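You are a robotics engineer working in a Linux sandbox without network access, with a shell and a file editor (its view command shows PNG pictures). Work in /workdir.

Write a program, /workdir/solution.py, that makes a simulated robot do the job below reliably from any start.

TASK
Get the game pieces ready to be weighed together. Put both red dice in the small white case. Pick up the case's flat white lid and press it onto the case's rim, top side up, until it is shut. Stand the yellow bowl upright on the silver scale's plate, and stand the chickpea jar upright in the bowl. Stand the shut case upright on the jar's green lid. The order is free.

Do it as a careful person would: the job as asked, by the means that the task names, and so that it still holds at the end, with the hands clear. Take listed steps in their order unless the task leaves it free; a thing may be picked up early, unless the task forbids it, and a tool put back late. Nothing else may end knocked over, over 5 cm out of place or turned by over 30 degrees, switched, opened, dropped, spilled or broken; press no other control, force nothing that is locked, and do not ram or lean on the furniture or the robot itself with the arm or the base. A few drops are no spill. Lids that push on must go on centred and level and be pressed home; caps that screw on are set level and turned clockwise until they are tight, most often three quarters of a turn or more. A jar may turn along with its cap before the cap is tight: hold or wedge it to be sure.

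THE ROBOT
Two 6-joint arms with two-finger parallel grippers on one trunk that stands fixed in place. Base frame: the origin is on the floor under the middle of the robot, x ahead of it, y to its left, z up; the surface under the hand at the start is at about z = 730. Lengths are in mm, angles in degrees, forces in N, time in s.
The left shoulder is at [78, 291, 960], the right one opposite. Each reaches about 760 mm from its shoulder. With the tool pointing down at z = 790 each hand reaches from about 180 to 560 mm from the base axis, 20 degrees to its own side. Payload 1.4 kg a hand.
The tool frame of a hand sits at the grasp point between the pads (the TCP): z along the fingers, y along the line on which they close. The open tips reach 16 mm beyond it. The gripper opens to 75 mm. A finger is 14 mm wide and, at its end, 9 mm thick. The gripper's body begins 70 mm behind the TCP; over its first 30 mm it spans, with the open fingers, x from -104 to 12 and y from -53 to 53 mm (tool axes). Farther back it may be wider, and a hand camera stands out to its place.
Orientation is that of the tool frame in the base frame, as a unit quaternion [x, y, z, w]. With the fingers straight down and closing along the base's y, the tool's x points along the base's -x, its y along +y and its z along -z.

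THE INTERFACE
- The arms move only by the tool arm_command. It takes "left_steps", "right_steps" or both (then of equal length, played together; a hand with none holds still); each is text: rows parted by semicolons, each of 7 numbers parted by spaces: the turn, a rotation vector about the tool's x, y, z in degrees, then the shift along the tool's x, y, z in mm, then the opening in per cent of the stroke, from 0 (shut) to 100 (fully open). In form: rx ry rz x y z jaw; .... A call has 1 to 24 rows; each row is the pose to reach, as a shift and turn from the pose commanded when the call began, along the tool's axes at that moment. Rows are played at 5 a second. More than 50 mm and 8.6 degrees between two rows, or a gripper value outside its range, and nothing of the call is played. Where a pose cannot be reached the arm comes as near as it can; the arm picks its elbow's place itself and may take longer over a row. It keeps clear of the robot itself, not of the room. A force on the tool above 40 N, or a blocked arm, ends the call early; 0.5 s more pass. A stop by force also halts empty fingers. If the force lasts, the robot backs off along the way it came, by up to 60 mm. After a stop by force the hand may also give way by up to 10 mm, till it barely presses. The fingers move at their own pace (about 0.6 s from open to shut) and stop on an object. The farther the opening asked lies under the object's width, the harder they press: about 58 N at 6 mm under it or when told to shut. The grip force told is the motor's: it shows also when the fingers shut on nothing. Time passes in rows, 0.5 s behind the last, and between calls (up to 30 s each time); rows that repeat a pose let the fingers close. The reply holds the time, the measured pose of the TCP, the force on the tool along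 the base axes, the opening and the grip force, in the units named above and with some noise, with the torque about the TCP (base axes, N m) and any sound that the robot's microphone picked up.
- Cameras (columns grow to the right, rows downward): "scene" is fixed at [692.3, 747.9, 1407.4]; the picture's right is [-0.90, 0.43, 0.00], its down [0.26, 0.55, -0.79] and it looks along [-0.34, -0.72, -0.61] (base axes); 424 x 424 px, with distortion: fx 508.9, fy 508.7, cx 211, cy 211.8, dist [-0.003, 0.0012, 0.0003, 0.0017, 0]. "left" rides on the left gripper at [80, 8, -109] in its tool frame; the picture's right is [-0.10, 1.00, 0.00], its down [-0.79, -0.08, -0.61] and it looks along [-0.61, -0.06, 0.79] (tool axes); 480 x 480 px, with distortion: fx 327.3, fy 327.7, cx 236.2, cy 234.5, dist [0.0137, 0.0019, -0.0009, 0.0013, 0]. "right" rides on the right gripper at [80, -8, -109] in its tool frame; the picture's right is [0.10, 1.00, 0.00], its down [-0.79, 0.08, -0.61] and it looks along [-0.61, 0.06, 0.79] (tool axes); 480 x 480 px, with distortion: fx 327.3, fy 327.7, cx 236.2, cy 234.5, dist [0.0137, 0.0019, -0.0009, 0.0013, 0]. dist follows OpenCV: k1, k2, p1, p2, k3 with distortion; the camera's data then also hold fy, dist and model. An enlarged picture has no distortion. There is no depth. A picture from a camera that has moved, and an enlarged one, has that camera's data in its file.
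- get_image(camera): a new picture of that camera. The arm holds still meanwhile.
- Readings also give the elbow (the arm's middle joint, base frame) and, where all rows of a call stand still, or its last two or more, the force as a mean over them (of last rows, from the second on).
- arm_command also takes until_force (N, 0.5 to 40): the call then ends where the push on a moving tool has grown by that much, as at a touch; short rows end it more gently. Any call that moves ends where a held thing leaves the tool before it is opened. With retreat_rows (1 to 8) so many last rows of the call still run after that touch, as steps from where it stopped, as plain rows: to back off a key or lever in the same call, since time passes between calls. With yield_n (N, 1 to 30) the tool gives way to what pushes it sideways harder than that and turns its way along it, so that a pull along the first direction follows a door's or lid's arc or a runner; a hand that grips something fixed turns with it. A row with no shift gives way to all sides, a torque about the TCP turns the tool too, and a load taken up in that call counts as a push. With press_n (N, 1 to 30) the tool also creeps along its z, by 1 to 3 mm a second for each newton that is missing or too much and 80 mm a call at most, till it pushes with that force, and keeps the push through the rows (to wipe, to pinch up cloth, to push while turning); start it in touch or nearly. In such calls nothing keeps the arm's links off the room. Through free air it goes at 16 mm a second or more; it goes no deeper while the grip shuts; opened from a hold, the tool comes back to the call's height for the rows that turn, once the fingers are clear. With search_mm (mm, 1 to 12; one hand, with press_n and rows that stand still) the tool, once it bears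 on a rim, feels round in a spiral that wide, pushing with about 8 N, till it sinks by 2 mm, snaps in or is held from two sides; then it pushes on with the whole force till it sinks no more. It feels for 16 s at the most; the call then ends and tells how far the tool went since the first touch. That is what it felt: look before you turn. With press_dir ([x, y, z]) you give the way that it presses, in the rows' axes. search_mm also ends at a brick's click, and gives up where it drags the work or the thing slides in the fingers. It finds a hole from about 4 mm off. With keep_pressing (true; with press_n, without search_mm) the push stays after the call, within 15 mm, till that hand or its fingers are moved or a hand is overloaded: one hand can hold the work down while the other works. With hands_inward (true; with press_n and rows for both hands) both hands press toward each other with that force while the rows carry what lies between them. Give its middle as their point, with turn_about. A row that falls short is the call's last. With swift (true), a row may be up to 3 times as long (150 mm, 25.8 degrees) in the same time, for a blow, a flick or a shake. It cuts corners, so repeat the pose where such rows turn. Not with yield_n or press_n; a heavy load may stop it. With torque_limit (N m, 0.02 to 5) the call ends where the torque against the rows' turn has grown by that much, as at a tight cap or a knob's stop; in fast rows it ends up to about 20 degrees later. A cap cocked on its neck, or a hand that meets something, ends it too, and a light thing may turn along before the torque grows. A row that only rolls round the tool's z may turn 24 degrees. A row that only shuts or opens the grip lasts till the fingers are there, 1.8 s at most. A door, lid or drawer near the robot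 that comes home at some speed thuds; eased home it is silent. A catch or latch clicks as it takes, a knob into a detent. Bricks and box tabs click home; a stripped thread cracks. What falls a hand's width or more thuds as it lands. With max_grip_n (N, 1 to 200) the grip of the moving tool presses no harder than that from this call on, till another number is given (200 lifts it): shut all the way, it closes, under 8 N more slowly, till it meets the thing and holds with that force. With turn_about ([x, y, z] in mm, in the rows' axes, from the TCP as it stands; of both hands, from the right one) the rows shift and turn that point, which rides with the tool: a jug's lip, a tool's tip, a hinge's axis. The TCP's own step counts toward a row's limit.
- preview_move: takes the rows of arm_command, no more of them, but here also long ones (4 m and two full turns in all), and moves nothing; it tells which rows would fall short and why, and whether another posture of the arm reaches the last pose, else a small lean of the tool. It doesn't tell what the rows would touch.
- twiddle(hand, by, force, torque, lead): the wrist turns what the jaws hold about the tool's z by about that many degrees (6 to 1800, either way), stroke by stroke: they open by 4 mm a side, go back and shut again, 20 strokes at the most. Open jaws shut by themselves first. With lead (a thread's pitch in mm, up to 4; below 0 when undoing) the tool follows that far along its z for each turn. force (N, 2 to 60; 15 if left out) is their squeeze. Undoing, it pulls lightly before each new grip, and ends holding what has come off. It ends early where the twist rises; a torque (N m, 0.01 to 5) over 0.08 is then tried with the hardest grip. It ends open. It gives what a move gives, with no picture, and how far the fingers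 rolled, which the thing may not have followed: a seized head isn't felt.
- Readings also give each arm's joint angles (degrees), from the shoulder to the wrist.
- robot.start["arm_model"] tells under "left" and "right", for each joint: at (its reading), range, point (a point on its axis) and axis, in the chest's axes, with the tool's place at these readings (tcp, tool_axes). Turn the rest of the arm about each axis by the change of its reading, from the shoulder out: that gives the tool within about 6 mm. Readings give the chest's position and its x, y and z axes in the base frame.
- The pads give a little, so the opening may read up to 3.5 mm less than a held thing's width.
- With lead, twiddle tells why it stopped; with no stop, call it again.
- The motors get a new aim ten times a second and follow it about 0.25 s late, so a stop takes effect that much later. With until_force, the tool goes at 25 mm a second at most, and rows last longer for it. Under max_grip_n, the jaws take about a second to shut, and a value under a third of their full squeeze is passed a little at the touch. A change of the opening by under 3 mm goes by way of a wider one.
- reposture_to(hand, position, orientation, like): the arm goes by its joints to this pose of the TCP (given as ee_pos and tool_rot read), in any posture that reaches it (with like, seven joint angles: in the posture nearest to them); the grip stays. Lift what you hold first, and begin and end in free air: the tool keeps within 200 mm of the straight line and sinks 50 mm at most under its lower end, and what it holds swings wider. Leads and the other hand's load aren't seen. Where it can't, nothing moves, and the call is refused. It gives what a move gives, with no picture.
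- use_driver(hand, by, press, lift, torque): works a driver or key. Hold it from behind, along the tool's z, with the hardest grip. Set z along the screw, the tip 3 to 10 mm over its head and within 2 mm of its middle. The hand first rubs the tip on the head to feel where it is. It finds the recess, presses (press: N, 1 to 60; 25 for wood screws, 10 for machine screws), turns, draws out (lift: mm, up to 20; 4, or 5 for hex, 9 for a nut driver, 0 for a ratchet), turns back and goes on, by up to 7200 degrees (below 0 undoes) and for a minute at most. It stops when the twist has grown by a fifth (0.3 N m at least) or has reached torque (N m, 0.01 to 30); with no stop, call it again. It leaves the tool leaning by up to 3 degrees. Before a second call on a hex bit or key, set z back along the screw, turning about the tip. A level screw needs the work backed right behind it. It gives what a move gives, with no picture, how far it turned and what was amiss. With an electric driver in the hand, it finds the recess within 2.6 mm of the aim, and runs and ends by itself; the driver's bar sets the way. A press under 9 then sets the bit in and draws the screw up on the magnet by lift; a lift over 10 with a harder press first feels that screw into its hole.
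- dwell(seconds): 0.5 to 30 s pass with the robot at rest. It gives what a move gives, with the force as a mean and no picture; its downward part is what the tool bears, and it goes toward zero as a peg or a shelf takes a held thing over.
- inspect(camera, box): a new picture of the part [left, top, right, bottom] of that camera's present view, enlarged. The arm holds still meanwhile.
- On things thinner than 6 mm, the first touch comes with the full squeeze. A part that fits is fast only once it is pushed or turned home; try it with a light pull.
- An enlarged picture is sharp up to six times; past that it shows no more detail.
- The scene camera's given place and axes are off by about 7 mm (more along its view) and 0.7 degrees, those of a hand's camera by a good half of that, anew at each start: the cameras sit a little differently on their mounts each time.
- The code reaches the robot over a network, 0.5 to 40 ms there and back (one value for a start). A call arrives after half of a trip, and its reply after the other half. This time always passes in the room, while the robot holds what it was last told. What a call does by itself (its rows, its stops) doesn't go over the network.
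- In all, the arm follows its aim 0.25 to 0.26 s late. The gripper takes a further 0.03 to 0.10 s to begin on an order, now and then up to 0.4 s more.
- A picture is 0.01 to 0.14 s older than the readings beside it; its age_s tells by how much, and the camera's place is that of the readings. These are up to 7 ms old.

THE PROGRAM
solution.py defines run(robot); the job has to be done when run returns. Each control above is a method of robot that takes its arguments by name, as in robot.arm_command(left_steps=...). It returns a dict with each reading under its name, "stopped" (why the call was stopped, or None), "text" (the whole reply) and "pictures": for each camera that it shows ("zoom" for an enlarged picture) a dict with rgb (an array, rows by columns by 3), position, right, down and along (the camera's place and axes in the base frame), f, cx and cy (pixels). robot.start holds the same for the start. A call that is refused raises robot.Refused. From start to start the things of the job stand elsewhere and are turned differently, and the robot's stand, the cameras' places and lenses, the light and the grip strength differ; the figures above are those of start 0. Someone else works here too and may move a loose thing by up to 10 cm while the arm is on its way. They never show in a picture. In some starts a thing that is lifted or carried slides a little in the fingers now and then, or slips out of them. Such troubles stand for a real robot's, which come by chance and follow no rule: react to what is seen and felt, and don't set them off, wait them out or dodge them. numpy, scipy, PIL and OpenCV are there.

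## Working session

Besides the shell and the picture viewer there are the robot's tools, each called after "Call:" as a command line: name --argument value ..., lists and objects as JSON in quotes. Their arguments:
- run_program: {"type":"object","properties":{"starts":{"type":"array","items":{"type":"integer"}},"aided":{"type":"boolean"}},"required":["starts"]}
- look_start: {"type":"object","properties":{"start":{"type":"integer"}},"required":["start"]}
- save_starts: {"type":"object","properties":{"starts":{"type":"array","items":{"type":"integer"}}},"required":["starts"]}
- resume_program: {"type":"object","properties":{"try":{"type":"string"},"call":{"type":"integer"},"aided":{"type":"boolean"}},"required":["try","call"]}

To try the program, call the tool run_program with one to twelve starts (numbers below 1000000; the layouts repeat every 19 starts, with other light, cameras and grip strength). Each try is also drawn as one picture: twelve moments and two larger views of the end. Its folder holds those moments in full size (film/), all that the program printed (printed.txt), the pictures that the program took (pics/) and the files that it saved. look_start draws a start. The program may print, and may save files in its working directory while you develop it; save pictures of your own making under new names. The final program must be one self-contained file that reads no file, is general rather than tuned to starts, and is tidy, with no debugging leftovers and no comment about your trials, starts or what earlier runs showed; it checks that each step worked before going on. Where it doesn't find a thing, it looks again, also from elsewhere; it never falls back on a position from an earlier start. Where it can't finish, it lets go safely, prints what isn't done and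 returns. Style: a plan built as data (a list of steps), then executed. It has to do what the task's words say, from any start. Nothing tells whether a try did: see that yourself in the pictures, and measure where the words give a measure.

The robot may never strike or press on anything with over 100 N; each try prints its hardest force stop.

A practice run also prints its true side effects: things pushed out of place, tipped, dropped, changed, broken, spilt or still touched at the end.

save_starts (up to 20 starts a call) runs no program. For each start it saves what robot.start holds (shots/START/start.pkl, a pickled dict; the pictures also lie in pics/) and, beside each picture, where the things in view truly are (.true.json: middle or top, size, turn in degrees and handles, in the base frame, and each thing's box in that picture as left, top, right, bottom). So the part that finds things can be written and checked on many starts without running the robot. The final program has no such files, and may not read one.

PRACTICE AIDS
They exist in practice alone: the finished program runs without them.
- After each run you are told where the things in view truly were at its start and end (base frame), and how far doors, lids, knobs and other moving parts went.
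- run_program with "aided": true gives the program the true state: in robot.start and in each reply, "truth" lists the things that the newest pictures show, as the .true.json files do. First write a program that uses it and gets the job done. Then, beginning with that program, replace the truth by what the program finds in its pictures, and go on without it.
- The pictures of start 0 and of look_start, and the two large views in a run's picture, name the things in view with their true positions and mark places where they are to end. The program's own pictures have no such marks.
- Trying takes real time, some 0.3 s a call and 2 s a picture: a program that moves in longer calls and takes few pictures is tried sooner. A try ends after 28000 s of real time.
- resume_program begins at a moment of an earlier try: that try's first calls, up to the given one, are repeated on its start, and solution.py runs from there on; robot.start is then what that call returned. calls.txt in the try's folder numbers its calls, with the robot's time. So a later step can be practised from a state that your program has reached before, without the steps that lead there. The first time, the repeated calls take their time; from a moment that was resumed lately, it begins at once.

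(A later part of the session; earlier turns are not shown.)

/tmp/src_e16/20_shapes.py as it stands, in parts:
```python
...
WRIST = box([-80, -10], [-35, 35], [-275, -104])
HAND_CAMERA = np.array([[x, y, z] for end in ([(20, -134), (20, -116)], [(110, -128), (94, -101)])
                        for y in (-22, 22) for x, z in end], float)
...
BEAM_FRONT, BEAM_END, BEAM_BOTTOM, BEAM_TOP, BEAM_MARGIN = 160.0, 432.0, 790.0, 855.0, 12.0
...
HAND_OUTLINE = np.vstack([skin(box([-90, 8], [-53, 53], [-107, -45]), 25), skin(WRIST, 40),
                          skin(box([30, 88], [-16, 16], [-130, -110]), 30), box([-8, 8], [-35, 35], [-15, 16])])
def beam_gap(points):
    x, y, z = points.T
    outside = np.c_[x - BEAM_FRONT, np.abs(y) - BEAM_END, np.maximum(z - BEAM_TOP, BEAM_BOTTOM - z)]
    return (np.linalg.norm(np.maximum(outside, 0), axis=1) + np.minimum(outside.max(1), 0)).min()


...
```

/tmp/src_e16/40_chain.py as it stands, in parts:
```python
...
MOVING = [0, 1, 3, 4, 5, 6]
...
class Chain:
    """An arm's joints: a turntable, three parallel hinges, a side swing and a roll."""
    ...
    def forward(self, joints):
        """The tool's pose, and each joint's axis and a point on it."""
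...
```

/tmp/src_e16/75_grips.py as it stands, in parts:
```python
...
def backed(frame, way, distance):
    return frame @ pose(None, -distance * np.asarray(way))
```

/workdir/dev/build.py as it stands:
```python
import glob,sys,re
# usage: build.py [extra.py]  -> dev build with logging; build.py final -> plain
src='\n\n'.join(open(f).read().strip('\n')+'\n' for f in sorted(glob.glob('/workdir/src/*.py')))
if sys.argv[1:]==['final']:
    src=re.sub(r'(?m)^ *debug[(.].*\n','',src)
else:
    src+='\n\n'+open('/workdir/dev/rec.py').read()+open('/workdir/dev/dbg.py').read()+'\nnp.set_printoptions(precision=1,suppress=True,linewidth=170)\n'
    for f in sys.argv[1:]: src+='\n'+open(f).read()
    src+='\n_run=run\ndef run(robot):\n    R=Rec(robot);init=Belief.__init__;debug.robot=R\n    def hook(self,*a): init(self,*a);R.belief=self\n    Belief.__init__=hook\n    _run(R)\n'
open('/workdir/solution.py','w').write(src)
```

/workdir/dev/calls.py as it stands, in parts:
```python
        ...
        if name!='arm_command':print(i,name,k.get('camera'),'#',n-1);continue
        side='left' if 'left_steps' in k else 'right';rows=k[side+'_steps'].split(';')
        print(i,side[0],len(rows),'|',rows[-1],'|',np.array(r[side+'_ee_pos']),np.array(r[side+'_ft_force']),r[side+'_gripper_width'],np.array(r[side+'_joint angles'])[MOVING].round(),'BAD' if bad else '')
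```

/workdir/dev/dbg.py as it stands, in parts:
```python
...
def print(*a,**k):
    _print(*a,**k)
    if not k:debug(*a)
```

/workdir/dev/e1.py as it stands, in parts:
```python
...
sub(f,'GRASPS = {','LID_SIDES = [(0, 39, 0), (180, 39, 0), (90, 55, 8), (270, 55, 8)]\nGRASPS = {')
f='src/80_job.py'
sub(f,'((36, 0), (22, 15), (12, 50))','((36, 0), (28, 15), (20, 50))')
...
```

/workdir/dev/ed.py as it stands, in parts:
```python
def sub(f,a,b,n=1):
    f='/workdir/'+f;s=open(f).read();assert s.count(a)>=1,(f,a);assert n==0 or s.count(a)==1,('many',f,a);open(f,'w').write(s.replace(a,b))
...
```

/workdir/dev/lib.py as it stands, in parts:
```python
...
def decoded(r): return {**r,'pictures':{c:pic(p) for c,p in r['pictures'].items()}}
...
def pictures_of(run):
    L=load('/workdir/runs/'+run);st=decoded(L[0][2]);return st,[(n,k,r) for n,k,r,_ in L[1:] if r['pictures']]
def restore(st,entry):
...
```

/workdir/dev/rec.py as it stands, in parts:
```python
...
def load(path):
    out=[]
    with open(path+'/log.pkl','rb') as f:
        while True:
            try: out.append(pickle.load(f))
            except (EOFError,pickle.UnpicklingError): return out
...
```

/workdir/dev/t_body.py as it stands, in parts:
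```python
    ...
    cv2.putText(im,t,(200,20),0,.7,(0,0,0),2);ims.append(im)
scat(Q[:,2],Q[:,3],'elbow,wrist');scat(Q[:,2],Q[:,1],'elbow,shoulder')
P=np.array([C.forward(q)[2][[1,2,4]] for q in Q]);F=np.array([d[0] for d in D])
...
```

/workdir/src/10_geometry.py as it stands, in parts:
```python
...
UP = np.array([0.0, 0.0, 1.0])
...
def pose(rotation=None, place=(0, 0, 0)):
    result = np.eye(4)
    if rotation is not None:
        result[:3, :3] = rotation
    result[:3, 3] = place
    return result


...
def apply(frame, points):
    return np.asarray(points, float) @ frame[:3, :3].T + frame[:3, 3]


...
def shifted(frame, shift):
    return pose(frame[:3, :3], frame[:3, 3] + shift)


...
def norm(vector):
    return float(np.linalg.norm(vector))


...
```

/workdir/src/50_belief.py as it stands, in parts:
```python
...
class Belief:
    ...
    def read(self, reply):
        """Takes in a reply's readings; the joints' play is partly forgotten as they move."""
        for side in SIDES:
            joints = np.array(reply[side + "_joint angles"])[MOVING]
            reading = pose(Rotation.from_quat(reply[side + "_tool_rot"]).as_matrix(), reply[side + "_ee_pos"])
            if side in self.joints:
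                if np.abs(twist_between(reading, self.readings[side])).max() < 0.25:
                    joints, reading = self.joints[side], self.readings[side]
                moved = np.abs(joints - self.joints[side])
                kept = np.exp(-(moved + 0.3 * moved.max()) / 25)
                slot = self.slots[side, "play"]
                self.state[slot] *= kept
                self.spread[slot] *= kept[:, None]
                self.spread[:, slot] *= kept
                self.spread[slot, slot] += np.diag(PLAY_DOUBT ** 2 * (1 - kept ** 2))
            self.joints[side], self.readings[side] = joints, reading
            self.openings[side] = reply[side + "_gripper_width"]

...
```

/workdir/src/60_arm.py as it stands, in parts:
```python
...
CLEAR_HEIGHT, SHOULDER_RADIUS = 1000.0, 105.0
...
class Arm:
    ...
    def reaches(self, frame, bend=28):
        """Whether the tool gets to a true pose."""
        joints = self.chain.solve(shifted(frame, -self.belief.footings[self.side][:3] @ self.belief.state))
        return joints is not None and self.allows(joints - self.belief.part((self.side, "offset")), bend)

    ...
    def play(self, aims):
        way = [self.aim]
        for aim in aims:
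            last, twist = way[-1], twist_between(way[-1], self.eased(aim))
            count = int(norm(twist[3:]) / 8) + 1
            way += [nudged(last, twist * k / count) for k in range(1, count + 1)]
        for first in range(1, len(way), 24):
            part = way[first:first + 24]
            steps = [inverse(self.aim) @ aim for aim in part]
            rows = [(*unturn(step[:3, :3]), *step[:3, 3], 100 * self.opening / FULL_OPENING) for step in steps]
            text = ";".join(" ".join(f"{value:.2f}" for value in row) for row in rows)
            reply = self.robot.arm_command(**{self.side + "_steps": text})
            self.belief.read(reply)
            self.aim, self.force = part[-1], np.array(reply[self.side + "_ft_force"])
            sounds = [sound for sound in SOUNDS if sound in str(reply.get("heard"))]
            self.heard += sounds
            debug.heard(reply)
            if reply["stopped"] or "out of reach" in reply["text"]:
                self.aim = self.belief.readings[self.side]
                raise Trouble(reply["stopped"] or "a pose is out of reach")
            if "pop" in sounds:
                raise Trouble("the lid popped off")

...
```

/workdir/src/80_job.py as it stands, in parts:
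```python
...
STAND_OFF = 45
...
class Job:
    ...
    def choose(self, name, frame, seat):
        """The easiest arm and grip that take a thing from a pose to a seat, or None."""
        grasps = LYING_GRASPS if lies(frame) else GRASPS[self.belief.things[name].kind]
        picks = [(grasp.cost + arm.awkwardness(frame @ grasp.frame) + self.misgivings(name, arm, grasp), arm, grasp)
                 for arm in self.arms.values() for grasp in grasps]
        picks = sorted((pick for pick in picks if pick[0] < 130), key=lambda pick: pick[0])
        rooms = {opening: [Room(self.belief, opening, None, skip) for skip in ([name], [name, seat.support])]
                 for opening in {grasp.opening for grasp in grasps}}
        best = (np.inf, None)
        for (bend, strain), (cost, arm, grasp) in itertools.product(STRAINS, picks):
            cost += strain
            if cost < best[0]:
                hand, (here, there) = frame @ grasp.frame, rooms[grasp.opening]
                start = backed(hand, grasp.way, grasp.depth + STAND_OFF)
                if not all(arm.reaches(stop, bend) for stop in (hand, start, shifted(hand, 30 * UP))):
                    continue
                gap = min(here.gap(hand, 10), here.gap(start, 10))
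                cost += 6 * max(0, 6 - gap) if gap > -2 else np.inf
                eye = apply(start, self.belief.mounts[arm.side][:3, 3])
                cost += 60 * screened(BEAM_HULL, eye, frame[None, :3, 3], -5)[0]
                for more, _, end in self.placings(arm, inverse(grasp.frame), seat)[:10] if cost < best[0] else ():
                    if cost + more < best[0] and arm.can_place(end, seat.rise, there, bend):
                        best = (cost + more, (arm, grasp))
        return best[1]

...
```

```bash
cd /workdir/dev; python3 - <<'E'
from lib import *
for run in ('031_start135','026_start116'):
  L=load('/workdir/runs/'+run);st=decoded(L[0][2])
  for i,(n,k,r,_) in enumerate(L):
    if i and 'out of reach' in r.get('text',''):
        t=r['text'];j=t.index('out of reach');print(t[j-100:j+300].replace('\n',' | '))
        side='left' if 'left_steps' in k else 'right'
        fr=pose(Rotation.from_quat(r[side+'_tool_rot']).as_matrix(),r[side+'_ee_pos']);ch=Chain(st,side)
        o=apply(fr,HAND_OUTLINE);print('gap',beam_gap(o)-BEAM_MARGIN,'shoulder',np.linalg.norm(o-ch.points[0],axis=1).min()-SHOULDER_RADIUS, 'cam',beam_gap(apply(fr,HAND_CAMERA)))
        print(ch.forward(np.array(r[side+'_joint angles'])[MOVING])[2]); print(apply(fr,WRIST))
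E
cat t_body.py | head -40
```

```text
nt angles: [50.1, 6.1, 0.0, 140.3, 4.3, 111.9, 26.5] | right_elbow: [92.4, -262.3, 1224.8] | right hand out of reach, approached as far as the arm can: row 1 (row 1: the arm would meet the robot's body; short by 4.0 mm and 1.0 degrees) | right joints allow a turn about the tool's z of: [0.0, -100.0] | chest position: [0.1, 0.1, 959.9] | chest axes: [[1.0, 0.0, 0.0], [0.0, 1.0, 0.0], [0.0, 0.0, 1.0]]
gap -3.6021692862639156 shoulder 85.83300998207292 cam -1.1453291899399574
[[  60.1  -299.9   919.  ]
 [  72.95 -284.52  959.9 ]
 [  90.94 -262.98 1222.36]
 [ 210.03 -120.63 1051.58]
 [ 255.39  -66.42 1006.38]
 [ 253.63  -88.95  958.47]]
[[ 207.74 -128.71 1098.56]
 [ 306.5  -109.98  960.23]
 [ 187.98  -61.75 1093.52]
 [ 286.74  -43.02  955.19]
 [ 154.12 -147.61 1057.73]
 [ 252.88 -128.88  919.39]
 [ 134.36  -80.65 1052.69]
 [ 233.12  -61.91  914.35]]
nt angles: [49.6, 6.6, 0.0, 140.4, 3.6, 111.3, 25.9] | right_elbow: [93.7, -260.1, 1223.2] | right hand out of reach, approached as far as the arm can: row 1 (row 1: the arm would meet the robot's body; short by 4.0 mm and 1.0 degrees) | right joints allow a turn about the tool's z of: [0.0, -110.0] | chest position: [0.0, 0.0, 960.2] | chest axes: [[1.0, 0.0, 0.0], [0.0, 1.0, 0.0], [0.0, 0.0, 1.0]]
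gap -5.02101035457271 shoulder 86.45418013869542 cam 0.6440970451732255
[[  60.   -300.    919.3 ]
 [  72.97 -284.78  960.2 ]
 [  92.63 -261.64 1222.43]
 [ 211.7  -121.67 1049.72]
 [ 257.63  -67.79 1004.69]
 [ 255.53  -90.07  956.59]]
[[ 210.73 -130.08 1096.66]
 [ 308.79 -110.58  957.93]
 [ 190.61  -63.2  1091.83]
 [ 288.67  -43.71  953.11]
 [ 157.03 -149.17 1056.01]
 [ 255.09 -129.67  917.29]
 [ 136.91  -82.29 1051.19]
 [ 234.97  -62.8   912.46]]
from lib import *
D=[]
for s in (0,1): D+=pickle.load(open(f'/workdir/runs/013_start{s}/body.pkl','rb'))
import re,collections
print(collections.Counter(re.sub(r'[-\d.]+','#',d[2])[:150] for d in D).most_common(8))
st=pickle.load(open('/workdir/shots/0/start.pkl','rb'));C=Chain(st,'left')
bad=np.array(['no clear posture' in d[2] for d in D]);Q=np.array([d[1] for d in D]);ims=[]
def scat(x,y,t):
    im=np.full((480,480,3),255,np.uint8);fx=lambda v:int(30+440*(v-x.min())/np.ptp(x));fy=lambda v:int(460-440*(v-y.min())/np.ptp(y))
    for g in np.linspace(0,1,9):
        a,b=round(x.min()+g*np.ptp(x)),round(y.min()+g*np.ptp(y));cv2.line(im,(fx(a),0),(fx(a),479),(220,220,220));cv2.putText(im,str(a),(fx(a),475),0,.35,(0,0,0));cv2.line(im,(0,fy(b)),(479,fy(b)),(220,220,220));cv2.putText(im,str(b),(0,fy(b)),0,.35,(0,0,0))
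    for a,b,c in zip(x,y,bad):cv2.circle(im,(fx(a),fy(b)),2,(0,0,255) if c else (0,160,0),-1)
    cv2.putText(im,t,(200,20),0,.7,(0,0,0),2);ims.append(im)
scat(Q[:,2],Q[:,3],'elbow,wrist');scat(Q[:,2],Q[:,1],'elbow,shoulder')
P=np.array([C.forward(q)[2][[1,2,4]] for q in Q]);F=np.array([d[0] for d in D])
def segd(p):
    a,b=P[:,0],P[:,1];t=np.clip(((p-a)*(b-a)).sum(-1)/((b-a)**2).sum(-1),-.35,1);return np.linalg.norm(p-a-t[...,None]*(b-a),axis=-1)
pts=np.einsum('nij,kj->kni',F[:,:3,:3],HAND_OUTLINE)+F[:,:3,3];d=segd(pts).min(0);scat(Q[:,2],d,'elbow,dist')
montage(ims,3,480)
for z in (900,919,940,960):
    d=np.linalg.norm(pts-[60,300,z],axis=-1).min(0);bg=np.array([beam_gap(p) for p in pts.transpose(1,0,2)]);k=bg>14
    print(z,np.sort(d[bad&k])[-8:].round(),[((d<m)&~bad&k).sum() for m in (90,100,110,120)],Q[bad&k][np.argsort(d[bad&k])[-8:],2].round())
```

```bash
cd /workdir/dev && python3 - <<'E'
from ed import *
f='src/80_job.py'
sub(f,'''                start = backed(hand, grasp.way, grasp.depth + STAND_OFF)
                if not all(arm.reaches(stop, bend) for stop in (hand, start, shifted(hand, 30 * UP))):
''','''                start, *way = (backed(hand, grasp.way, part * (grasp.depth + STAND_OFF)) for part in (1, 0, 0.7, 0.35))
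                if not all(arm.reaches(stop, bend) for stop in (start, *way, shifted(hand, 30 * UP))):
''')
E
cat t_plan.py; cd ..; python3 dev/build.py; awk 'length>120' src/*.py | grep -v debug; cd dev; time python3 t_plan.py 2>&1 | tail -25 | cut -c1-200
```

```text
from lib import *
import time,json,types
for s in eval(sys.argv[1]):
    st=pickle.load(open(f'/workdir/shots/{s}/start.pkl','rb'));J=Job(types.SimpleNamespace(start=st));B=J.belief;t0=time.time();tr=[]
    for f in glob.glob(f'/workdir/shots/{s}/pics/*.true.json'):
        x=json.load(open(f));tr+=[t for t in (x['things'] if isinstance(x,dict) else x) if not any(t['name']==u['name'] and t.get('centre')==u.get('centre') for u in tr)]
    for n,f in truth_poses(tr).items():B.put(n,f,STANDING);J.ground.append(f[:2,3])
    out=[]
    def go(n,seat):
        c=J.choose(n,B.pose(n),seat)
        if not c:
            for k,rest in enumerate(itertools.islice(J.rests(n),24)):
                c=J.choose(n,J.goals(rest)[0],seat);f=c and J.choose(n,B.pose(n),rest)
                if f:out.append(f'RELAY{k}{f[0].side[0]}{rest.frames[0][:2,3]}');B.put(n,J.goals(rest)[0],STANDING);break
            else:out.append(n+' FAIL');return
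        a,g=c;p=a.polar(B.pose(n)@g.frame);h=[h for _,k,h in J.placings(a,inverse(g.frame),seat) if a.reaches(h,10)][0];q=a.polar(h)
        out.append(f"{n}:{a.side[0]} p{60+p[5]:.0f} c{g.cost:.0f} {p[0]:.0f}/{p[3]:.0f}>{q[0]:.0f}/{q[3]:.0f} e{a.chain.solve(h,True)[2]:.0f}")
    for d in ('die 1','die 2'):go(d,Seat('case',[f@pose(turn(l))@pose(None,-8*UP) for l in [np.zeros(3)]+[a*l for a in np.eye(3)[:2] for l in (-30,-15,15,30)] for f in turned_seats(UP*81,90)],40));B.forget(d)
    go('lid',Seat('case',turned_seats(UP*65,180),50));B.forget('lid');B.things['case'].kind='shut case'
    def so(job,n,sup,shift=0):go(n,Seat(sup,turned_seats(STANDS[n].place+shift,10),STANDS[n].rise));B.put(n,B.pose(sup)@upright(STANDS[n].place+shift,0),STANDING)
    import lib;lib.stand_on=so
    stand_on_plate(J,'bowl','scale');so(J,'jar','bowl');so(J,'case','jar')
    print(s,' | '.join(out),round(time.time()-t0),flush=True)
Traceback (most recent call last):
  File "/workdir/dev/t_plan.py", line 3, in <module>
    for s in eval(sys.argv[1]):
                  ~~~~~~~~^^^
IndexError: list index out of range
real	0m1.147s
user	0m1.253s
sys	0m0.093s
```

```bash
cd /workdir/dev; OMP_NUM_THREADS=1 timeout 560 python3 t_plan.py "range(19)" 2>&1 | cut -c1-260
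```

```text
0 die 1:l p100 c5 318/55>457/58 e45 | die 2:l p90 c0 364/7>456/-33 e54 | lid:l p90 c0 482/69>456/-33 e55 | bowl:r p75 c8 426/-16>583/-42 e36 | jar:l p29 c30 567/7>684/2 e58 | case:r p42 c24 434/64>623/4 e54 4
1 die 1:r p90 c0 441/27>364/-32 e93 | die 2:r p82 c4 503/-5>363/-32 e103 | lid:r p90 c0 467/50>364/-32 e94 | bowl:r p60 c15 463/-15>613/-25 e47 | jar:l p35 c28 350/19>660/-1 e60 | case:r p35 c28 358/-32>641/5 e61 5
2 die 1:r p90 c0 365/-51>357/-26 e95 | die 2:r p90 c0 415/-38>357/-26 e95 | lid:l p90 c8 453/-9>442/-20 e61 | bowl:r p90 c0 378/11>505/22 e30 | jar:r p50 c20 586/1>527/-2 e91 | case:r p60 c15 353/-26>528/-2 e62 3
3 die 1:r p90 c15 446/-53>424/-24 e69 | die 2:l p82 c4 484/-16>460/-14 e66 | lid:l p82 c12 499/-26>460/-14 e68 | bowl:r p60 c15 449/-8>633/-23 e23 | jar:l p23 c34 694/3>692/4 e63 | case:l p23 c42 453/-14>692/4 e56 4
4 die 1:r p90 c0 347/50>450/40 e59 | die 2:r p90 c0 352/-40>450/40 e59 | lid:l p82 c12 471/-19>481/29 e57 | bowl:r p90 c0 399/2>553/-52 e21 | jar:l p29 c30 595/7>679/-1 e61 | case:r p42 c24 445/40>599/5 e67 5
5 die 1:r p66 c12 373/14>455/-14 e95 | die 2:r p82 c4 365/23>457/-14 e68 | lid:r p82 c4 478/51>457/-14 e69 | bowl:r p60 c15 547/-9>624/-26 e38 | jar:l p35 c28 458/-5>665/3 e57 | case:r p35 c28 451/-14>651/5 e54 7
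6 die 1:l p110 c40 409/60>395/-76 e81 | die 2:l p90 c0 444/-31>393/-16 e81 | lid:l p90 c8 467/-12>393/-16 e83 | bowl:r p90 c0 308/3>524/-32 e19 | jar:r p42 c24 657/-1>555/3 e93 | case:r p50 c20 496/-9>556/-2 e70 5
7 die 1:r p100 c5 237/-64>393/-23 e67 | die 2:r p90 c0 464/-28>391/-23 e83 | lid:l p90 c8 424/-13>435/-21 e65 | bowl:r p90 c0 331/-12>504/33 e48 | jar:l p35 c28 602/-0>638/3 e71 | case:r p60 c15 387/-24>538/4 e57 4
8 die 1:r p100 c5 193/55>341/-15 e87 | die 2:r p100 c5 305/-35>341/-15 e87 | lid:r p90 c0 445/-3>340/-15 e101 | bowl:r p90 c0 316/-2>457/8 e56 | jar:r p50 c20 621/7>465/1 e110 | case:r p70 c10 337/-15>468/-4 e68 2
9 die 1:r p90 c0 345/34>417/-34 e74 | die 2:r p82 c4 484/36>416/-34 e85 | lid:r p82 c4 497/-2>416/-34 e86 | bowl:r p90 c0 257/12>499/-15 e23 | jar:r p42 c24 659/-7>513/3 e106 | case:r p60 c15 413/-34>515/3 e68 2
10 die 1:r p90 c0 397/-13>370/6 e89 | die 2:r p90 c0 280/10>370/6 e89 | lid:r p90 c0 454/45>370/6 e91 | bowl:r p75 c8 563/-28>582/-34 e27 | jar:l p42 c24 424/4>614/-2 e70 | case:r p42 c24 363/6>616/1 e58 5
11 die 1:r p100 c5 394/-45>339/23 e89 | die 2:r p90 c0 391/36>337/24 e101 | lid:r p58 c16 524/12>336/-68 e122 | bowl:r p90 c0 357/0>547/50 e29 | jar:r p50 c20 562/-4>592/-1 e65 | case:r p50 c28 332/24>592/4 e52 5
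12 die 1:r p90 c0 412/34>351/13 e96 | die 2:l p66 c12 428/0>489/11 e83 | lid:r p82 c4 485/3>350/13 e107 | bowl:r p90 c0 339/7>503/-20 e30 | jar:l p29 c30 533/-2>668/1 e66 | case:r p60 c15 346/13>524/-2 e64 4
13 die 1:l p66 c12 545/-45>505/-4 e77 | die 2:l p90 c0 461/-30>505/-4 e58 | lid:l p74 c16 527/-32>506/-4 e61 | bowl:l p48 c21 546/-16>650/-32 e51 | jar:l p29 c30 673/4>683/-1 e58 | case:r p23 c34 527/16>700/-2 e51 10
14 die 1:r p82 c4 452/-38>474/-5 e59 | die 2:l p58 c16 395/-3>449/-15 e107 | lid:r p58 c16 581/15>471/-5 e102 | bowl:r p60 c15 388/6>625/-26 e37 | jar:r p29 c30 696/-7>652/4 e74 | case:r p35 c28 468/-5>653/4 e54 7
15 die 1:l p58 c16 418/3>470/14 e101 | die 2:l p82 c4 482/40>474/14 e59 | lid:l p82 c12 504/-28>474/14 e61 | bowl:r p48 c21 410/3>630/32 e63 | jar:l p23 c34 481/5>692/3 e63 | case:r p29 c30 426/22>664/2 e61 8
16 die 1:r p110 c25 305/-17>340/1 e73 | die 2:r p90 c0 429/29>336/16 e101 | lid:r p74 c8 516/3>334/16 e121 | bowl:r p90 c0 398/-1>520/31 e28 | jar:r p42 c24 659/-2>550/2 e95 | case:r p50 c20 330/17>551/-3 e72 3
17 die 1:l p82 c4 477/-24>399/-17 e91 | die 2:l p90 c0 369/6>400/-17 e79 | lid:l p90 c0 487/67>400/-17 e80 | bowl:r p75 c8 304/2>591/-48 e30 | jar:l p29 c30 551/-6>688/-4 e55 | case:r p35 c28 451/75>635/3 e63 7
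18 die 1:r p82 c4 479/44>463/-26 e65 | die 2:l p82 c4 489/-34>466/-36 e64 | lid:l p66 c20 553/-27>464/-36 e89 | bowl:r p48 c21 499/11>653/25 e49 | jar:l p18 c36 708/5>732/-1 e45 | case:r p29 c30 457/-26>680/5 e50 7
```

Call:
run_program --starts '[142,143,144,145,146,147,148,149,150,151,153,157]'

```text
start 142: the program ran to its end; ended at 329 s after 278 calls; force stops 0; side effects: none; picture: runs/032_start142/film.png
truly, at the start (base frame, mm): dice middle [377.0, -160.0, 738.0], turned -32.0 degrees; small case middle [467.0, -202.0, 765.0], turned -20.0 degrees; dice middle [533.0, -185.0, 738.0], turned -41.0 degrees; bowl middle [188.0, -518.0, 758.0], turned -78.0 degrees; kitchen scale pan top [539.0, -507.0, 748.0], turned 180.0 degrees; chickpea jar middle [716.0, -175.0, 784.0], turned 64.0 degrees; chickpea jar lid middle [716.0, -175.0, 834.0], turned 64.0 degrees; kitchen scale tare button middle [484.0, -403.0, 749.0], slid to -0.0 (shut 0.0, open 2.0); small case lid middle [560.0, -280.0, 735.0], turned 180.0 degrees; kitchen scale middle [539.0, -489.0, 739.0], turned 180.0 degrees
truly, at the end (base frame, mm): small case middle [541.0, -510.0, 902.0], turned -21.0 degrees; bowl middle [539.0, -508.0, 776.0], turned -18.0 degrees; kitchen scale pan top [539.0, -507.0, 748.0], turned 180.0 degrees; chickpea jar middle [543.0, -509.0, 809.0], turned 22.0 degrees; chickpea jar lid middle [543.0, -509.0, 859.0], turned 22.0 degrees; small case lid middle [541.0, -510.0, 937.0], turned 156.0 degrees; kitchen scale tare button middle [484.0, -403.0, 749.0], slid to -0.0 (shut 0.0, open 2.0); kitchen scale middle [539.0, -489.0, 739.0], turned 180.0 degrees
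truly, parts that move: kitchen scale tare button slides from 0 (shut) to 2 (open) mm: -0 at the start, -0 to -0 on the way, -0 at the end
put the first die in the case
put the second die in the case
  trouble: the die 2 is not where it was
put the second die in the case
press the lid onto the case
stand the bowl on the scale
stand the jar in the bowl
stand the case on the jar
the job is done

start 143: the program ran to its end; ended at 366 s after 278 calls; force stops 0; side effects: none; picture: runs/032_start143/film.png
truly, at the start (base frame, mm): dice middle [362.0, -39.0, 738.0], turned -152.0 degrees; small case middle [409.0, -171.0, 765.0], turned 26.0 degrees; dice middle [278.0, -121.0, 738.0], turned -131.0 degrees; bowl middle [649.0, -185.0, 758.0], turned 8.0 degrees; kitchen scale pan top [607.0, 3.0, 748.0], turned -90.0 degrees; chickpea jar middle [472.0, 169.0, 784.0], turned -74.0 degrees; chickpea jar lid middle [472.0, 169.0, 834.0], turned -74.0 degrees; small case lid middle [380.0, 24.0, 735.0], turned -90.0 degrees; kitchen scale tare button middle [503.0, -52.0, 749.0], slid to -0.0 (shut 0.0, open 2.0); kitchen scale middle [589.0, 3.0, 739.0], turned -90.0 degrees
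truly, at the end (base frame, mm): small case middle [602.0, 1.0, 902.0], turned 29.0 degrees; bowl middle [609.0, 4.0, 776.0], turned 15.0 degrees; chickpea jar middle [610.0, 4.0, 809.0], turned -84.0 degrees; chickpea jar lid middle [610.0, 4.0, 859.0], turned -84.0 degrees
truly, parts that move: kitchen scale tare button slides from 0 (shut) to 2 (open) mm: -0 at the start, -0 to -0 on the way, -0 at the end
put the first die in the case
put the second die in the case
press the lid onto the case
stand the bowl on the scale
stand the jar in the bowl
stand the case on the jar
the job is done

start 144: the program ran to its end; ended at 327 s after 256 calls; force stops 0; side effects: none; picture: runs/032_start144/film.png
truly, at the start (base frame, mm): dice middle [413.0, -124.0, 738.0], turned 162.0 degrees; small case middle [363.0, -148.0, 765.0], turned -40.0 degrees; dice middle [340.0, -25.0, 738.0], turned -100.0 degrees; bowl middle [415.0, -385.0, 758.0], turned -93.0 degrees; kitchen scale pan top [648.0, -183.0, 748.0], turned -135.0 degrees; chickpea jar middle [473.0, 93.0, 784.0], turned -125.0 degrees; chickpea jar lid middle [473.0, 93.0, 834.0], turned -125.0 degrees; small case lid middle [503.0, -8.0, 735.0], turned -135.0 degrees; kitchen scale tare button middle [536.0, -148.0, 749.0], slid to -0.0 (shut 0.0, open 2.0); kitchen scale middle [636.0, -170.0, 739.0], turned -135.0 degrees
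truly, at the end (base frame, mm): dice middle [653.0, -182.0, 894.0], turned -170.0 degrees; small case middle [656.0, -179.0, 902.0], turned -81.0 degrees; dice middle [658.0, -179.0, 878.0], turned -173.0 degrees; bowl middle [650.0, -180.0, 776.0], turned 8.0 degrees; chickpea jar middle [653.0, -179.0, 809.0], turned -160.0 degrees; chickpea jar lid middle [653.0, -179.0, 859.0], turned -160.0 degrees
truly, parts that move: kitchen scale tare button slides from 0 (shut) to 2 (open) mm: -0 at the start, -0 to -0 on the way, -0 at the end
put the first die in the case
put the second die in the case
press the lid onto the case
stand the bowl on the scale
stand the jar in the bowl
stand the case on the jar
the job is done

start 145: the program ran to its end; ended at 371 s after 284 calls; force stops 0; side effects: none; picture: runs/032_start145/film.png
truly, at the start (base frame, mm): dice middle [380.0, -38.0, 738.0], turned 73.0 degrees; small case middle [351.0, -100.0, 765.0], turned -133.0 degrees; dice middle [320.0, -47.0, 738.0], turned -143.0 degrees; bowl middle [395.0, -247.0, 758.0], turned -40.0 degrees; kitchen scale pan top [569.0, -148.0, 748.0], turned -135.0 degrees; chickpea jar middle [597.0, 223.0, 784.0], turned -114.0 degrees; chickpea jar lid middle [597.0, 223.0, 834.0], turned -115.0 degrees; small case lid middle [423.0, 27.0, 735.0], turned -135.0 degrees; kitchen scale tare button middle [456.0, -114.0, 749.0], slid to -0.0 (shut 0.0, open 2.0); kitchen scale middle [556.0, -136.0, 739.0], turned -135.0 degrees
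truly, at the end (base frame, mm): small case middle [569.0, -148.0, 902.0], turned -165.0 degrees; bowl middle [567.0, -149.0, 776.0], turned -49.0 degrees; kitchen scale pan top [569.0, -148.0, 748.0], turned -135.0 degrees; chickpea jar middle [568.0, -149.0, 809.0], turned -118.0 degrees; chickpea jar lid middle [568.0, -149.0, 859.0], turned -118.0 degrees; small case lid middle [569.0, -148.0, 937.0], turned -165.0 degrees
truly, parts that move: kitchen scale tare button slides from 0 (shut) to 2 (open) mm: -0 at the start, -0 to -0 on the way, -0 at the end
put the first die in the case
put the second die in the case
press the lid onto the case
stand the bowl on the scale
stand the jar in the bowl
  trouble: stopped in row 4 (left hand): the held thing left the tool; the commanded pose is now the measured one
stand the jar in the bowl
stand the case on the jar
the job is done

start 146: the program ran to its end; ended at 387 s after 292 calls; force stops 0; side effects: none; picture: runs/032_start146/film.png
truly, at the start (base frame, mm): dice middle [568.0, 93.0, 738.0], turned -67.0 degrees; small case middle [489.0, 23.0, 765.0], turned -126.0 degrees; dice middle [523.0, 300.0, 738.0], turned 150.0 degrees; bowl middle [390.0, -171.0, 758.0], turned -62.0 degrees; kitchen scale pan top [724.0, 7.0, 748.0], turned -135.0 degrees; chickpea jar middle [742.0, 325.0, 784.0], turned 96.0 degrees; chickpea jar lid middle [742.0, 325.0, 834.0], turned 96.0 degrees; small case lid middle [578.0, 183.0, 735.0], turned -135.0 degrees; kitchen scale tare button middle [612.0, 42.0, 749.0], slid to -0.0 (shut 0.0, open 2.0)
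truly, at the end (base frame, mm): small case middle [700.0, 18.0, 902.0], turned -155.0 degrees; bowl middle [696.0, 18.0, 776.0], turned -44.0 degrees; kitchen scale pan top [724.0, 7.0, 748.0], turned -135.0 degrees; chickpea jar middle [699.0, 18.0, 809.0], turned 62.0 degrees; chickpea jar lid middle [699.0, 18.0, 859.0], turned 62.0 degrees
truly, parts that move: kitchen scale tare button slides from 0 (shut) to 2 (open) mm: -0 at the start, -0 to -0 on the way, -0 at the end
put the first die in the case
put the second die in the case
press the lid onto the case
stand the bowl on the scale
stand the jar in the bowl
stand the case on the jar
the job is done

start 147: the program ran to its end; ended at 373 s after 283 calls; force stops 0; side effects: none; picture: runs/032_start147/film.png
truly, at the start (base frame, mm): dice middle [472.0, -109.0, 738.0], turned -103.0 degrees; small case middle [417.0, 17.0, 765.0], turned 37.0 degrees; dice middle [394.0, 77.0, 738.0], turned -127.0 degrees; bowl middle [453.0, -311.0, 758.0], turned 130.0 degrees; kitchen scale pan top [712.0, -176.0, 748.0], turned -135.0 degrees; chickpea jar middle [626.0, 121.0, 784.0], turned 90.0 degrees; chickpea jar lid middle [626.0, 121.0, 834.0], turned 90.0 degrees; kitchen scale tare button middle [600.0, -141.0, 749.0], slid to -0.0 (shut 0.0, open 2.0); small case lid middle [566.0, -1.0, 735.0], turned -135.0 degrees
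truly, at the end (base frame, mm): dice middle [723.0, -174.0, 894.0], turned -77.0 degrees; small case middle [721.0, -172.0, 902.0], turned 14.0 degrees; bowl middle [711.0, -175.0, 776.0], turned 179.0 degrees; kitchen scale pan top [712.0, -176.0, 748.0], turned -135.0 degrees; chickpea jar middle [714.0, -174.0, 809.0], turned 58.0 degrees; chickpea jar lid middle [714.0, -174.0, 859.0], turned 58.0 degrees
truly, parts that move: kitchen scale tare button slides from 0 (shut) to 2 (open) mm: -0 at the start, -0 to -0 on the way, -0 at the end
put the first die in the case
put the second die in the case
press the lid onto the case
stand the bowl on the scale
stand the jar in the bowl
stand the case on the jar
the job is done

start 148: the program ran to its end; ended at 377 s after 285 calls; force stops 0; side effects: none; picture: runs/032_start148/film.png
truly, at the start (base frame, mm): dice middle [379.0, 20.0, 738.0], turned -128.0 degrees; small case middle [402.0, -32.0, 765.0], turned -120.0 degrees; dice middle [477.0, 54.0, 738.0], turned 9.0 degrees; bowl middle [472.0, -193.0, 758.0], turned -79.0 degrees; kitchen scale pan top [690.0, -27.0, 748.0], turned -135.0 degrees; chickpea jar middle [551.0, 292.0, 784.0], turned -26.0 degrees; chickpea jar lid middle [551.0, 292.0, 834.0], turned -26.0 degrees; small case lid middle [544.0, 149.0, 735.0], turned -135.0 degrees; kitchen scale tare button middle [578.0, 8.0, 749.0], slid to -0.0 (shut 0.0, open 2.0)
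truly, at the end (base frame, mm): small case middle [685.0, -33.0, 902.0], turned -155.0 degrees; bowl middle [686.0, -28.0, 776.0], turned -48.0 degrees; kitchen scale pan top [690.0, -27.0, 748.0], turned -135.0 degrees; chickpea jar middle [689.0, -30.0, 809.0], turned -52.0 degrees; chickpea jar lid middle [689.0, -30.0, 859.0], turned -52.0 degrees
truly, parts that move: kitchen scale tare button slides from 0 (shut) to 2 (open) mm: -0 at the start, -0 to -0 on the way, -0 at the end
put the first die in the case
put the second die in the case
press the lid onto the case
stand the bowl on the scale
stand the jar in the bowl
stand the case on the jar
the job is done

start 149: the program crashed; ended at 277 s after 136 calls; force stops 0; side effects: none; picture: runs/032_start149/film.png
truly, at the start (base frame, mm): dice middle [211.0, -37.0, 738.0], turned -32.0 degrees; small case middle [320.0, -84.0, 765.0], turned 56.0 degrees; dice middle [424.0, -69.0, 738.0], turned -119.0 degrees; bowl middle [463.0, -339.0, 758.0], turned -117.0 degrees; kitchen scale pan top [591.0, -126.0, 748.0], turned -135.0 degrees; chickpea jar middle [550.0, 153.0, 784.0], turned -124.0 degrees; chickpea jar lid middle [550.0, 153.0, 834.0], turned -124.0 degrees; small case lid middle [445.0, 49.0, 735.0], turned -135.0 degrees; kitchen scale tare button middle [479.0, -91.0, 749.0], slid to -0.0 (shut 0.0, open 2.0); kitchen scale middle [578.0, -113.0, 739.0], turned -135.0 degrees
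truly, at the end (base frame, mm): dice middle [211.0, -37.0, 738.0], turned -32.0 degrees; small case middle [320.0, -84.0, 765.0], turned 56.0 degrees; dice middle [424.0, -69.0, 738.0], turned -119.0 degrees; bowl middle [594.0, -125.0, 776.0], turned -69.0 degrees; chickpea jar middle [595.0, -129.0, 809.0], turned -148.0 degrees; chickpea jar lid middle [595.0, -129.0, 859.0], turned -148.0 degrees; kitchen scale tare button middle [479.0, -91.0, 749.0], slid to -0.0 (shut 0.0, open 2.0); kitchen scale middle [578.0, -113.0, 739.0], turned -135.0 degrees; small case lid middle [445.0, 49.0, 735.0], turned -135.0 degrees
truly, parts that move: kitchen scale tare button slides from 0 (shut) to 2 (open) mm: -0 at the start, -0 to -0 on the way, -0 at the end
put the first die in the case
  trouble: no grip takes the die 1 to the case
put the second die in the case
  trouble: no grip takes the die 2 to the case
stand the bowl on the scale
  trouble: the bowl is not where it was
stand the bowl on the scale
stand the jar in the bowl
put the first die in the case
  trouble: no grip takes the die 1 to the case
  trouble: dev time limit
Traceback (most recent call last):
  File "solution.py", line 1990, in attempt
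    action(*arguments)
    ~~~~~~^^^^^^^^^^^^
  File "solution.py", line 1877, in put_die_in
    job.fetch(name, seat)
    ~~~~~~~~~^^^^^^^^^^^^
  File "solution.py", line 1641, in fetch
    raise Blocked(f"no grip takes the {name} to the {seat.support}")
<run_path>.Blocked: no grip takes the die 1 to the case

During handling of the above exception, another exception occurred:

Traceback (most recent call last):
  File "solution.py", line 2105, in run
    _run(R)
    ~~~~^^^
  File "solution.py", line 2012, in run
    or attempt(job, step.action, job, step.thing, step.support)
       ~~~~~~~^^^^^^^^^^^^^^^^^^^^^^^^^^^^^^^^^^^^^^^^^^^^^^^^^
  File "solution.py", line 1996, in attempt
    attempt(job, job.recover)
    ~~~~~~~^^^^^^^^^^^^^^^^^^
  File "solution.py", line 1994, in attempt
    debug.odd(trouble)
    ~~~~~~~~~^^^^^^^^^
  File "solution.py", line 2063, in odd
    if isinstance(t,SystemError):raise t
                                 ^^^^^^^
  File "solution.py", line 1990, in attempt
    action(*arguments)
    ~~~~~~^^^^^^^^^^^^
  File "solution.py", line 1839, in recover
    arm.relax()
    ~~~~~~~~~^^
  File "solution.py", line 1167, in relax
    self.nudge(twist_between(self.aim, self.belief.readings[self.side]), 10, 2)
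    ~~~~~~~~~~^^^^^^^^^^^^^^^^^^^^^^^^^^^^^^^^^^^^^^^^^^^^^^^^^^^^^^^^^^^^^^^^^
  File "solution.py", line 1061, in nudge
    self.play(aims + aims[-1:] * rests)
    ~~~~~~~~~^^^^^^^^^^^^^^^^^^^^^^^^^^
  File "solution.py", line 1046, in play
    reply = self.robot.arm_command(**{self.side + "_steps": text})
  File "solution.py", line 2039, in call
    if time.time()-s.t0>2400:raise SystemError('dev time limit')
                             ^^^^^^^^^^^^^^^^^^^^^^^^^^^^^^^^^^^
SystemError: dev time limit

start 150: the program ran to its end; ended at 393 s after 298 calls; force stops 0; side effects: none; picture: runs/032_start150/film.png
truly, at the start (base frame, mm): dice middle [397.0, -42.0, 738.0], turned -159.0 degrees; small case middle [364.0, 37.0, 765.0], turned 122.0 degrees; dice middle [416.0, 195.0, 738.0], turned 170.0 degrees; bowl middle [368.0, -243.0, 758.0], turned 15.0 degrees; kitchen scale pan top [658.0, -59.0, 748.0], turned -135.0 degrees; chickpea jar middle [620.0, 268.0, 784.0], turned -39.0 degrees; chickpea jar lid middle [620.0, 268.0, 834.0], turned -39.0 degrees; small case lid middle [512.0, 116.0, 735.0], turned -135.0 degrees; kitchen scale tare button middle [545.0, -25.0, 749.0], slid to -0.0 (shut 0.0, open 2.0)
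truly, at the end (base frame, mm): small case middle [661.0, -61.0, 902.0], turned 25.0 degrees; bowl middle [660.0, -60.0, 776.0], turned -20.0 degrees; kitchen scale pan top [658.0, -59.0, 748.0], turned -135.0 degrees; chickpea jar middle [663.0, -60.0, 809.0], turned -76.0 degrees; chickpea jar lid middle [663.0, -60.0, 859.0], turned -76.0 degrees
truly, parts that move: kitchen scale tare button slides from 0 (shut) to 2 (open) mm: -0 at the start, -0 to -0 on the way, -0 at the end
put the first die in the case
put the second die in the case
press the lid onto the case
stand the bowl on the scale
stand the jar in the bowl
stand the case on the jar
the job is done

start 151: the program ran to its end; ended at 486 s after 359 calls; force stops 0; side effects: none; picture: runs/032_start151/film.png
truly, at the start (base frame, mm): dice middle [383.0, 57.0, 738.0], turned -177.0 degrees; small case middle [418.0, -2.0, 765.0], turned 14.0 degrees; dice middle [537.0, 180.0, 738.0], turned 132.0 degrees; bowl middle [580.0, -249.0, 758.0], turned -112.0 degrees; kitchen scale pan top [736.0, -51.0, 748.0], turned -135.0 degrees; chickpea jar middle [778.0, 279.0, 784.0], turned 139.0 degrees; chickpea jar lid middle [778.0, 279.0, 834.0], turned 139.0 degrees; kitchen scale tare button middle [624.0, -17.0, 749.0], slid to -0.0 (shut 0.0, open 2.0)
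truly, at the end (base frame, mm): small case middle [711.0, -65.0, 902.0], turned 26.0 degrees; bowl middle [713.0, -62.0, 776.0], turned -111.0 degrees; kitchen scale pan top [736.0, -51.0, 748.0], turned -135.0 degrees; chickpea jar middle [711.0, -64.0, 809.0], turned 102.0 degrees; chickpea jar lid middle [711.0, -64.0, 859.0], turned 102.0 degrees
truly, parts that move: kitchen scale tare button slides from 0 (shut) to 2 (open) mm: -0 at the start, -0 to -0 on the way, -0 at the end
put the first die in the case
put the second die in the case
press the lid onto the case
stand the bowl on the scale
stand the jar in the bowl
  trouble: the jar needed another grip
stand the jar in the bowl
stand the case on the jar
the job is done

start 153: the program ran to its end; ended at 373 s after 281 calls; force stops 0; side effects: none; picture: runs/032_start153/film.png
truly, at the start (base frame, mm): dice middle [447.0, -85.0, 738.0], turned 146.0 degrees; small case middle [416.0, -215.0, 765.0], turned 162.0 degrees; dice middle [479.0, -16.0, 738.0], turned -151.0 degrees; bowl middle [550.0, -281.0, 758.0], turned 25.0 degrees; kitchen scale pan top [647.0, -21.0, 748.0], turned -90.0 degrees; chickpea jar middle [418.0, 277.0, 784.0], turned 75.0 degrees; chickpea jar lid middle [418.0, 277.0, 834.0], turned 75.0 degrees; small case lid middle [420.0, 0.0, 735.0], turned -90.0 degrees; kitchen scale tare button middle [543.0, -76.0, 749.0], slid to -0.0 (shut 0.0, open 2.0); kitchen scale middle [629.0, -21.0, 739.0], turned -90.0 degrees
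truly, at the end (base frame, mm): small case middle [652.0, -23.0, 902.0], turned -157.0 degrees; bowl middle [645.0, -21.0, 776.0], turned 25.0 degrees; chickpea jar middle [647.0, -24.0, 809.0], turned 18.0 degrees; chickpea jar lid middle [647.0, -24.0, 859.0], turned 18.0 degrees
truly, parts that move: kitchen scale tare button slides from 0 (shut) to 2 (open) mm: -0 at the start, -0 to -0 on the way, -0 at the end
put the first die in the case
put the second die in the case
press the lid onto the case
stand the bowl on the scale
stand the jar in the bowl
stand the case on the jar
the job is done

start 157: the program ran to its end; ended at 370 s after 284 calls; force stops 0; side effects: none; picture: runs/032_start157/film.png
truly, at the start (base frame, mm): dice middle [422.0, -190.0, 738.0], turned 121.0 degrees; small case middle [509.0, -198.0, 765.0], turned 179.0 degrees; dice middle [303.0, -24.0, 738.0], turned 161.0 degrees; bowl middle [627.0, -306.0, 758.0], turned 179.0 degrees; kitchen scale pan top [657.0, -15.0, 748.0], turned -90.0 degrees; chickpea jar middle [525.0, 255.0, 784.0], turned 5.0 degrees; chickpea jar lid middle [525.0, 255.0, 834.0], turned 5.0 degrees; small case lid middle [430.0, 6.0, 735.0], turned -90.0 degrees; kitchen scale tare button middle [553.0, -70.0, 749.0], slid to -0.0 (shut 0.0, open 2.0)
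truly, at the end (base frame, mm): small case middle [653.0, -12.0, 902.0], turned -158.0 degrees; bowl middle [657.0, -15.0, 776.0], turned 168.0 degrees; kitchen scale pan top [657.0, -15.0, 748.0], turned -90.0 degrees; chickpea jar middle [655.0, -14.0, 809.0], turned -24.0 degrees; chickpea jar lid middle [655.0, -14.0, 859.0], turned -24.0 degrees
truly, parts that move: kitchen scale tare button slides from 0 (shut) to 2 (open) mm: -0 at the start, -0 to -0 on the way, -0 at the end
put the first die in the case
put the second die in the case
press the lid onto the case
stand the bowl on the scale
stand the jar in the bowl
stand the case on the jar
the job is done
```

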